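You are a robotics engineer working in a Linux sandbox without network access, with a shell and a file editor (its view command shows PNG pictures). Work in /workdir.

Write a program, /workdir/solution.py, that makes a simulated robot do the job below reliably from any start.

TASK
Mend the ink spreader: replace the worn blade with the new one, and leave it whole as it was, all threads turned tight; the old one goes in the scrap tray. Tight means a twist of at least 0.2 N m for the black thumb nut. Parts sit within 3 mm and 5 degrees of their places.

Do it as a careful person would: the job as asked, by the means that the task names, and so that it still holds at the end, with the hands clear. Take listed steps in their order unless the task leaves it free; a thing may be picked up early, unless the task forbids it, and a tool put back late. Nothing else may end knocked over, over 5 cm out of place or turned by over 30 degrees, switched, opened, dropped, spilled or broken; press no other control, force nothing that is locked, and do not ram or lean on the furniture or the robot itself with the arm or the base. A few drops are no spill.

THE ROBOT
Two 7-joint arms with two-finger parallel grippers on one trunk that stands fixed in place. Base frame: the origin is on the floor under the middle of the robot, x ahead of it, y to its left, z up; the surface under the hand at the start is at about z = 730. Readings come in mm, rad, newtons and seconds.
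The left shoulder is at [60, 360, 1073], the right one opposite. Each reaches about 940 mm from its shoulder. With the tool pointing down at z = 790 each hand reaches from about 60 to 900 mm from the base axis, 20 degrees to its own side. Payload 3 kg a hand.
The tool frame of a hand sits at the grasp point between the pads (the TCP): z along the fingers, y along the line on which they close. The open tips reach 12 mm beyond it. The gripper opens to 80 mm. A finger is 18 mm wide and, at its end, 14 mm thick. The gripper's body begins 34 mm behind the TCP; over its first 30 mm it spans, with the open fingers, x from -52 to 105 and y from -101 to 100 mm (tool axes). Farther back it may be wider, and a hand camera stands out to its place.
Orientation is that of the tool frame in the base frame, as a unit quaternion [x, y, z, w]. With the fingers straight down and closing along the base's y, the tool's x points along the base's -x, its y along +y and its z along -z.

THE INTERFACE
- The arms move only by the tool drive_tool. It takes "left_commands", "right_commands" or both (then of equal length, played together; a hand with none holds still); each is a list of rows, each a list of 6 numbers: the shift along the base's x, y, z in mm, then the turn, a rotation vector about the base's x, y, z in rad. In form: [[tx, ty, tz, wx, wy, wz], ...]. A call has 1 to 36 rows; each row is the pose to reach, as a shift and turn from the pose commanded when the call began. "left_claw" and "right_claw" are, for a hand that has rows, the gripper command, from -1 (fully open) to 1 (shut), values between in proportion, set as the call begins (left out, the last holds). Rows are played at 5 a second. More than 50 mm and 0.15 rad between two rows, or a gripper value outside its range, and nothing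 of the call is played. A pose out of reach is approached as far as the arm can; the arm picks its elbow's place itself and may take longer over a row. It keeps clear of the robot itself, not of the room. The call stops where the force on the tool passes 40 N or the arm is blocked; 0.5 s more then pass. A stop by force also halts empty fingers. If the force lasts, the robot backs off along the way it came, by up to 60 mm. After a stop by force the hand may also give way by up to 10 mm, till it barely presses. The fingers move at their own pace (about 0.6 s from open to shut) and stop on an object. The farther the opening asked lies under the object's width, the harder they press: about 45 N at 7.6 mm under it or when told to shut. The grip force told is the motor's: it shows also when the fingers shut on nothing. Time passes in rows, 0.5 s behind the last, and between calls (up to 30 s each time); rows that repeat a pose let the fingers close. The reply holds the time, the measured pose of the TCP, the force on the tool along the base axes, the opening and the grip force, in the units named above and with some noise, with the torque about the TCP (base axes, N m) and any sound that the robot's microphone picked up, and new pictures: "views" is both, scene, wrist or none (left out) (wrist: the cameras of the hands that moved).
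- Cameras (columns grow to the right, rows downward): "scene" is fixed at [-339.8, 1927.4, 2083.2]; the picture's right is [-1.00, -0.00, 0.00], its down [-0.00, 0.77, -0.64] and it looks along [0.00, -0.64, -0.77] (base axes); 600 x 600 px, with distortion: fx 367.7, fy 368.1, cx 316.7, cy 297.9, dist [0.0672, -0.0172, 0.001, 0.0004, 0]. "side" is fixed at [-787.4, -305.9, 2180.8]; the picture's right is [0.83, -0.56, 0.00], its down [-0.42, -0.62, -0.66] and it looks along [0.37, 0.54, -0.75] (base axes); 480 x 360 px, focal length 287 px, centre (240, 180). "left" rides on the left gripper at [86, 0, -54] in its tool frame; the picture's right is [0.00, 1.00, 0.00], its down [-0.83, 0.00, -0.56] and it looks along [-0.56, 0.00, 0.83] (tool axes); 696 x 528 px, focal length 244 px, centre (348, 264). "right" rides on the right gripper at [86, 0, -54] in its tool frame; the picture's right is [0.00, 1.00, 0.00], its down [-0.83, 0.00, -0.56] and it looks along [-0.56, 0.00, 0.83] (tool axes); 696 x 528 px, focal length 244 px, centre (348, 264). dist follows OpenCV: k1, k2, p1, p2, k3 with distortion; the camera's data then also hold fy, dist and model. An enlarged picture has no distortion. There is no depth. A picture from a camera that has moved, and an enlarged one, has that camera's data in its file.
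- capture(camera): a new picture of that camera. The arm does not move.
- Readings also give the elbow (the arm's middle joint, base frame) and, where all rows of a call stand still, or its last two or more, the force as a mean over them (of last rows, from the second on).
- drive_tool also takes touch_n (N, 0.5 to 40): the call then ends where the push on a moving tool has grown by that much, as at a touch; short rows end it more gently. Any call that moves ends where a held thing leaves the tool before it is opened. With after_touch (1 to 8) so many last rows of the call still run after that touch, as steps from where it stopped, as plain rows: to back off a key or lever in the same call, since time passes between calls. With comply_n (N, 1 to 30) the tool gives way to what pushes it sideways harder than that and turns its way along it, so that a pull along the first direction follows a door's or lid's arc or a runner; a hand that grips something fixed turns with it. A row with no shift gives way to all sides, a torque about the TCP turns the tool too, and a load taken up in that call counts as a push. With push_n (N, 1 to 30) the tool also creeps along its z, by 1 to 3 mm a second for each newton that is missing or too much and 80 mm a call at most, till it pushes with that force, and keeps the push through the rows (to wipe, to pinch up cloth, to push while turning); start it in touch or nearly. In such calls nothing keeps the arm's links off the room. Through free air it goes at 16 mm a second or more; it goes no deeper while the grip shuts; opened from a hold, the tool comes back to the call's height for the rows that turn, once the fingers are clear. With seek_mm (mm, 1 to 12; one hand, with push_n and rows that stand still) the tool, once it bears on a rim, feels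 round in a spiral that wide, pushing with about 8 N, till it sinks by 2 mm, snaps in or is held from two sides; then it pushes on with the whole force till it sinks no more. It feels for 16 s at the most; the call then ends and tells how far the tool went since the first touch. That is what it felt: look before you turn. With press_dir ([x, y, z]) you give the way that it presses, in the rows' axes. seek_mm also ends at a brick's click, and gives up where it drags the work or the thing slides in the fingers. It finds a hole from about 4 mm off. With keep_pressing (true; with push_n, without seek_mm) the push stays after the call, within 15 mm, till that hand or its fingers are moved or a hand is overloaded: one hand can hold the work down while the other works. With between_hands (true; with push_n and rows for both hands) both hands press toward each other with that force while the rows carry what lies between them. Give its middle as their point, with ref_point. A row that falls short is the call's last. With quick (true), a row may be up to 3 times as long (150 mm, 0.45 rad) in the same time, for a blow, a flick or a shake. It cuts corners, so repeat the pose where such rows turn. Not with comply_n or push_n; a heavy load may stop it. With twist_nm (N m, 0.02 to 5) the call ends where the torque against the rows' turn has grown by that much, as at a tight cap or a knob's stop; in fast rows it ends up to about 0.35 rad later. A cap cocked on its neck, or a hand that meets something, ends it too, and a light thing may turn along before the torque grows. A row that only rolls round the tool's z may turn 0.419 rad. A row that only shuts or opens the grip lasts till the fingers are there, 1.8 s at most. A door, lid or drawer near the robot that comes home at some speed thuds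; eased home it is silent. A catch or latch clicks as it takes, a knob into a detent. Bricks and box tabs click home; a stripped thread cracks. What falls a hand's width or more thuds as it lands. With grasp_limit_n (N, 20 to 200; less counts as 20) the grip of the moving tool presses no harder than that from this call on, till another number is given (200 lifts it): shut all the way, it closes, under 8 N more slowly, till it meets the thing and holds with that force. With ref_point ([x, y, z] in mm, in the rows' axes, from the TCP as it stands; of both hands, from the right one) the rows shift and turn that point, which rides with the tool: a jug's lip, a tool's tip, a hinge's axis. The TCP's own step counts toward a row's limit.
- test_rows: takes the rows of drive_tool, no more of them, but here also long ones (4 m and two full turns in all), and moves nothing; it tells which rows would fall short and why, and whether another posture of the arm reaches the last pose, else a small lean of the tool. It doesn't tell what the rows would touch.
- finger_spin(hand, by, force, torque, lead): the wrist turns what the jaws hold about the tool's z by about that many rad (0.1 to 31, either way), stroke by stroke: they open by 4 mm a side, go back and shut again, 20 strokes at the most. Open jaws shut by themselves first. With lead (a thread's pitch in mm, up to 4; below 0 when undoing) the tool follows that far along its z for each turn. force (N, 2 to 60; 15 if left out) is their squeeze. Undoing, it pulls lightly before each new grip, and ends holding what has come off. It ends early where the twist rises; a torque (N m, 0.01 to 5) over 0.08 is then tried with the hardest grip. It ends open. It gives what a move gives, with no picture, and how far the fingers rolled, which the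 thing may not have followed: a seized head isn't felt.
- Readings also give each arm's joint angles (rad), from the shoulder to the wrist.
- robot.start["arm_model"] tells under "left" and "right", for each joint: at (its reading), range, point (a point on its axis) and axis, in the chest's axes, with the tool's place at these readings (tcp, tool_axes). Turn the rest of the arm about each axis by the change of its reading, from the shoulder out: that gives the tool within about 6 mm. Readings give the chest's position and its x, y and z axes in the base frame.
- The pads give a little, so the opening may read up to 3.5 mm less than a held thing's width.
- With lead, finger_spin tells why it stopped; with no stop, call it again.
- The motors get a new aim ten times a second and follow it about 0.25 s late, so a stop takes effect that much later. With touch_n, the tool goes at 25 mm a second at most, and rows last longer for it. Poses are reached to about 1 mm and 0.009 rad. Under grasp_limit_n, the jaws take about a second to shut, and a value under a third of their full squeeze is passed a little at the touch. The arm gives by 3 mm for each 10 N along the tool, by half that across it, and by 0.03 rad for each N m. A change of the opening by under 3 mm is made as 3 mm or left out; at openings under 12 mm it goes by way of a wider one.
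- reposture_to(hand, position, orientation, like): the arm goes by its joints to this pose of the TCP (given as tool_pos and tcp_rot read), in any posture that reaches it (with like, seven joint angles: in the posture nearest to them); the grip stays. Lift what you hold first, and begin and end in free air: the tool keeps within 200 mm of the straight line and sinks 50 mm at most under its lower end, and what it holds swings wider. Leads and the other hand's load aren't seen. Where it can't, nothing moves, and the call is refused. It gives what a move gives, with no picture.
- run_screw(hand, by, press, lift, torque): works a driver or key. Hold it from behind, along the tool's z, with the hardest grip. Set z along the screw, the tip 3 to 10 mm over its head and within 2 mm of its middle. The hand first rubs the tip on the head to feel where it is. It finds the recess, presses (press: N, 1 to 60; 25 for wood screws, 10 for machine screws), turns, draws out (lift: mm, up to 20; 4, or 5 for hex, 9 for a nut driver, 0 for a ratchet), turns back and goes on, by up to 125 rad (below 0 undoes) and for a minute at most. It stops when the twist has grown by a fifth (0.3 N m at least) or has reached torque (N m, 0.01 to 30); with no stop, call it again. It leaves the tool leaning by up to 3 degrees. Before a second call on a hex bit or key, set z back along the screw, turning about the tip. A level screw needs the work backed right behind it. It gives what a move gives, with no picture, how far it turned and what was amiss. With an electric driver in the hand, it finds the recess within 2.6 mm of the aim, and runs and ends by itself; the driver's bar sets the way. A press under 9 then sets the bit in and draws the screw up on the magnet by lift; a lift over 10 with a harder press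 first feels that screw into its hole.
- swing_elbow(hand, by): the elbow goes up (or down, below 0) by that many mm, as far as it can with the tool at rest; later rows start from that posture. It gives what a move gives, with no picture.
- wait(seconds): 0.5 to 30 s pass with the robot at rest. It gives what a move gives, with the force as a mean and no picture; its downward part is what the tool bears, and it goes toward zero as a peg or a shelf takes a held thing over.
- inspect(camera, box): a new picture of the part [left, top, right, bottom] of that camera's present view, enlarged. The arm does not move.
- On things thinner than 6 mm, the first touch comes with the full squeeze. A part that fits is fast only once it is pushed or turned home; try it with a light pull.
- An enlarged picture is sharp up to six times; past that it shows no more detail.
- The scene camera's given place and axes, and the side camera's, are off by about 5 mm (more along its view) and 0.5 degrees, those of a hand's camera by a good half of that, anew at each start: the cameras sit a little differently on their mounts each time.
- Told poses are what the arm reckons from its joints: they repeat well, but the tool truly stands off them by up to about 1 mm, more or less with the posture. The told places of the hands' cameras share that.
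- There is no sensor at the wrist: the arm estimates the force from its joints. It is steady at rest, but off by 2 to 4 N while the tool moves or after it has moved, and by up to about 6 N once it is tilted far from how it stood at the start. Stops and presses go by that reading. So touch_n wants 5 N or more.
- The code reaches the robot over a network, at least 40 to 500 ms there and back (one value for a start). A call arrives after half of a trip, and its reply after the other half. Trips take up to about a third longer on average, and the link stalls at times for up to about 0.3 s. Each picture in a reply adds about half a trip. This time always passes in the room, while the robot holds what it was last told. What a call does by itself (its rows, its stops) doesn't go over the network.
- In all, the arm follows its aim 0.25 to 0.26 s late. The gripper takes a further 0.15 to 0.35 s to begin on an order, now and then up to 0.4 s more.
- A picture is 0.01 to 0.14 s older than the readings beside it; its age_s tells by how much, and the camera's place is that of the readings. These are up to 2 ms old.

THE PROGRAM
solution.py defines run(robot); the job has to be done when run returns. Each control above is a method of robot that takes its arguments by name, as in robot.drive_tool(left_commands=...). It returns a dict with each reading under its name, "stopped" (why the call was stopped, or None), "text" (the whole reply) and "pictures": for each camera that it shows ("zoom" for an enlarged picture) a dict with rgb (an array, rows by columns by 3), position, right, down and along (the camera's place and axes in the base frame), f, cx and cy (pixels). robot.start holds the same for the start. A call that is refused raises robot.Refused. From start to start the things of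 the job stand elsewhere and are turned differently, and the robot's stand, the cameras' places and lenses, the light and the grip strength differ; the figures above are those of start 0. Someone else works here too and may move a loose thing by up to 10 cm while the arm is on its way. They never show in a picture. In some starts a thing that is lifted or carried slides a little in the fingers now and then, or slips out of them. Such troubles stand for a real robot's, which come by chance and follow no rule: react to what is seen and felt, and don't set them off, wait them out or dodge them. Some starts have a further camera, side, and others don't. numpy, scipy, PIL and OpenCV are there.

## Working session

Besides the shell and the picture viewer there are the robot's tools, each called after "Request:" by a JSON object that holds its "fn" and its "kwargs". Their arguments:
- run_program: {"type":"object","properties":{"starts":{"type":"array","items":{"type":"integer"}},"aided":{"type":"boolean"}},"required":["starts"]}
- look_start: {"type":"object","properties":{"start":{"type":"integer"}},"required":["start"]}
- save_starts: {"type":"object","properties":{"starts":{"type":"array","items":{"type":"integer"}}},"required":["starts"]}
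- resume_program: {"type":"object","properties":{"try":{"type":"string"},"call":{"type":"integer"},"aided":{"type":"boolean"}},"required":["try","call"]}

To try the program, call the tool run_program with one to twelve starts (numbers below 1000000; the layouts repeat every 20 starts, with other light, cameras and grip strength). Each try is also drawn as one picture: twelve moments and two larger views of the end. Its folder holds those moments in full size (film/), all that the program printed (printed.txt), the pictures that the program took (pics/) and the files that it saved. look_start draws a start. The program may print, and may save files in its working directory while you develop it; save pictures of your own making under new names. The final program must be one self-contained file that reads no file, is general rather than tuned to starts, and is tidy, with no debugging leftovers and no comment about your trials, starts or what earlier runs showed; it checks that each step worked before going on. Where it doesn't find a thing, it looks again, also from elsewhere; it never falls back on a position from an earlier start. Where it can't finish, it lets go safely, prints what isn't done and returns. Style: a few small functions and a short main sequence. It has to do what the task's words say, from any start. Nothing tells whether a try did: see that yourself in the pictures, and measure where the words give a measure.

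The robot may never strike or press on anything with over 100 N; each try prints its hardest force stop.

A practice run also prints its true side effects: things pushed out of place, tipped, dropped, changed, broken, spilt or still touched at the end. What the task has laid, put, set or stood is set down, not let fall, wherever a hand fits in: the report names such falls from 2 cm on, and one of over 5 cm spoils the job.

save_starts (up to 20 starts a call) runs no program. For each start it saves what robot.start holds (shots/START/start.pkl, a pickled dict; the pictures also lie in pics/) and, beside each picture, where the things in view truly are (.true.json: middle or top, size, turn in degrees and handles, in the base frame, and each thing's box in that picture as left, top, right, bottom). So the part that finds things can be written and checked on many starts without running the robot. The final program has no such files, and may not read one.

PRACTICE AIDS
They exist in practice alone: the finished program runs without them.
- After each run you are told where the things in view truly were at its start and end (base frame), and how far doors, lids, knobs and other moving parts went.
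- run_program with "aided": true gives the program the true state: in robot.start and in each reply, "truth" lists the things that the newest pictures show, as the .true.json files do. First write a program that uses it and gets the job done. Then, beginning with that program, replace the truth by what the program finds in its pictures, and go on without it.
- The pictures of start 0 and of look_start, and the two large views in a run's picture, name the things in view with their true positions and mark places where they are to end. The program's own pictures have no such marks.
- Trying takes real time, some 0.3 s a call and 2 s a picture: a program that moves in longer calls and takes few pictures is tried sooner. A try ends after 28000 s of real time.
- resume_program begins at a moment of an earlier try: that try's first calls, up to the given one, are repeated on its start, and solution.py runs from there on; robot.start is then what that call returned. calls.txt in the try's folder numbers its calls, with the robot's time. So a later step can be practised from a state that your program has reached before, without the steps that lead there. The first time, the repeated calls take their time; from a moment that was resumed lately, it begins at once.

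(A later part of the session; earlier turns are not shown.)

```bash
cd /workdir && md5sum solution.py && wc -l solution.py && python3 -m py_compile solution.py && echo compiled && grep -nE "open\(|truth|pickle|imwrite|\.save\(" solution.py; tail -60 solution.py
```

```text
9523d4f581e1ec7adc09947f24bb5d83  solution.py
1041 solution.py
compiled
        require(arm.lower(arm.pos[2] - 10), "a nut does not meet its stud")
        place = arm.pos
        arm.load = nut.loose = None
        for _ in range(3):
            arm.stroke(nut, -SWEEP, step=8, push_n=5)
            arm.move(place)

    def screw_on(self, nut):
        """Run a nut down till it meets its seat, snug it as far as the pads hold, and feel that it is tight."""
        if nut.loose:
            self.start_nut(nut)
        arm = self.reach_round(nut, -SWEEP)
        while nut.undone > 0.7:
            arm.stroke(nut, -SWEEP)
        for _ in range(10):
            if not arm.stroke(nut, -SWEEP, step=6, twist_nm=TORQUE):
                arm.stroke(nut, -60, step=2.5, twist_nm=2 * TORQUE)
                if not arm.stroke(nut, -40, step=2.5, twist_nm=TORQUE):
                    nut.undone = 0.0
                    arm.rise()
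                    return arm.measure(nut, self.seated(arm, nut), 2.5)
        raise Trouble("a nut does not get tight")

    def stand_clear(self):
        for arm in self.arms:
            arm.home()


def attempt(robot, job, step, *arguments):
    """Carry out a step, beginning it afresh if it goes wrong; return the last complaint if it never works."""
    for _ in range(TRIES):
        try:
            job.let_go()
            step(*arguments)
            return None
        except (Trouble, robot.Refused) as trouble:
            complaint = str(trouble)
            print(f"Setback: {complaint}.")
    return complaint


def run(robot):
    job = Job(robot)
    steps = [("finding the spreader", job.survey),
             *[(f"finding the studs with the {arm.side} hand", job.calibrate, arm) for arm in job.arms],
             *[(f"taking nut {nut.stud + 2} off", job.unscrew, nut) for nut in job.nuts],
             ("taking the clamp bar off", job.lift_bar),
             ("putting the worn blade in the scrap tray", job.scrap_worn_blade),
             ("fitting the new blade", job.fit_strip, job.new),
             ("fitting the clamp bar", job.fit_strip, job.bar),
             *[(f"screwing nut {nut.stud + 2} on", job.screw_on, nut) for nut in job.nuts]]
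    for index, (name, *step) in enumerate(steps):
        complaint = attempt(robot, job, *step)
        if complaint:
            print(f"Stopped while {name}: {complaint}. Not done:", "; ".join(s[0] for s in steps[index:]))
            break
    else:
        print("The blade is replaced and the three nuts are tight.")
    if attempt(robot, job, job.stand_clear):
        print("Not done: taking the hands away.")
```

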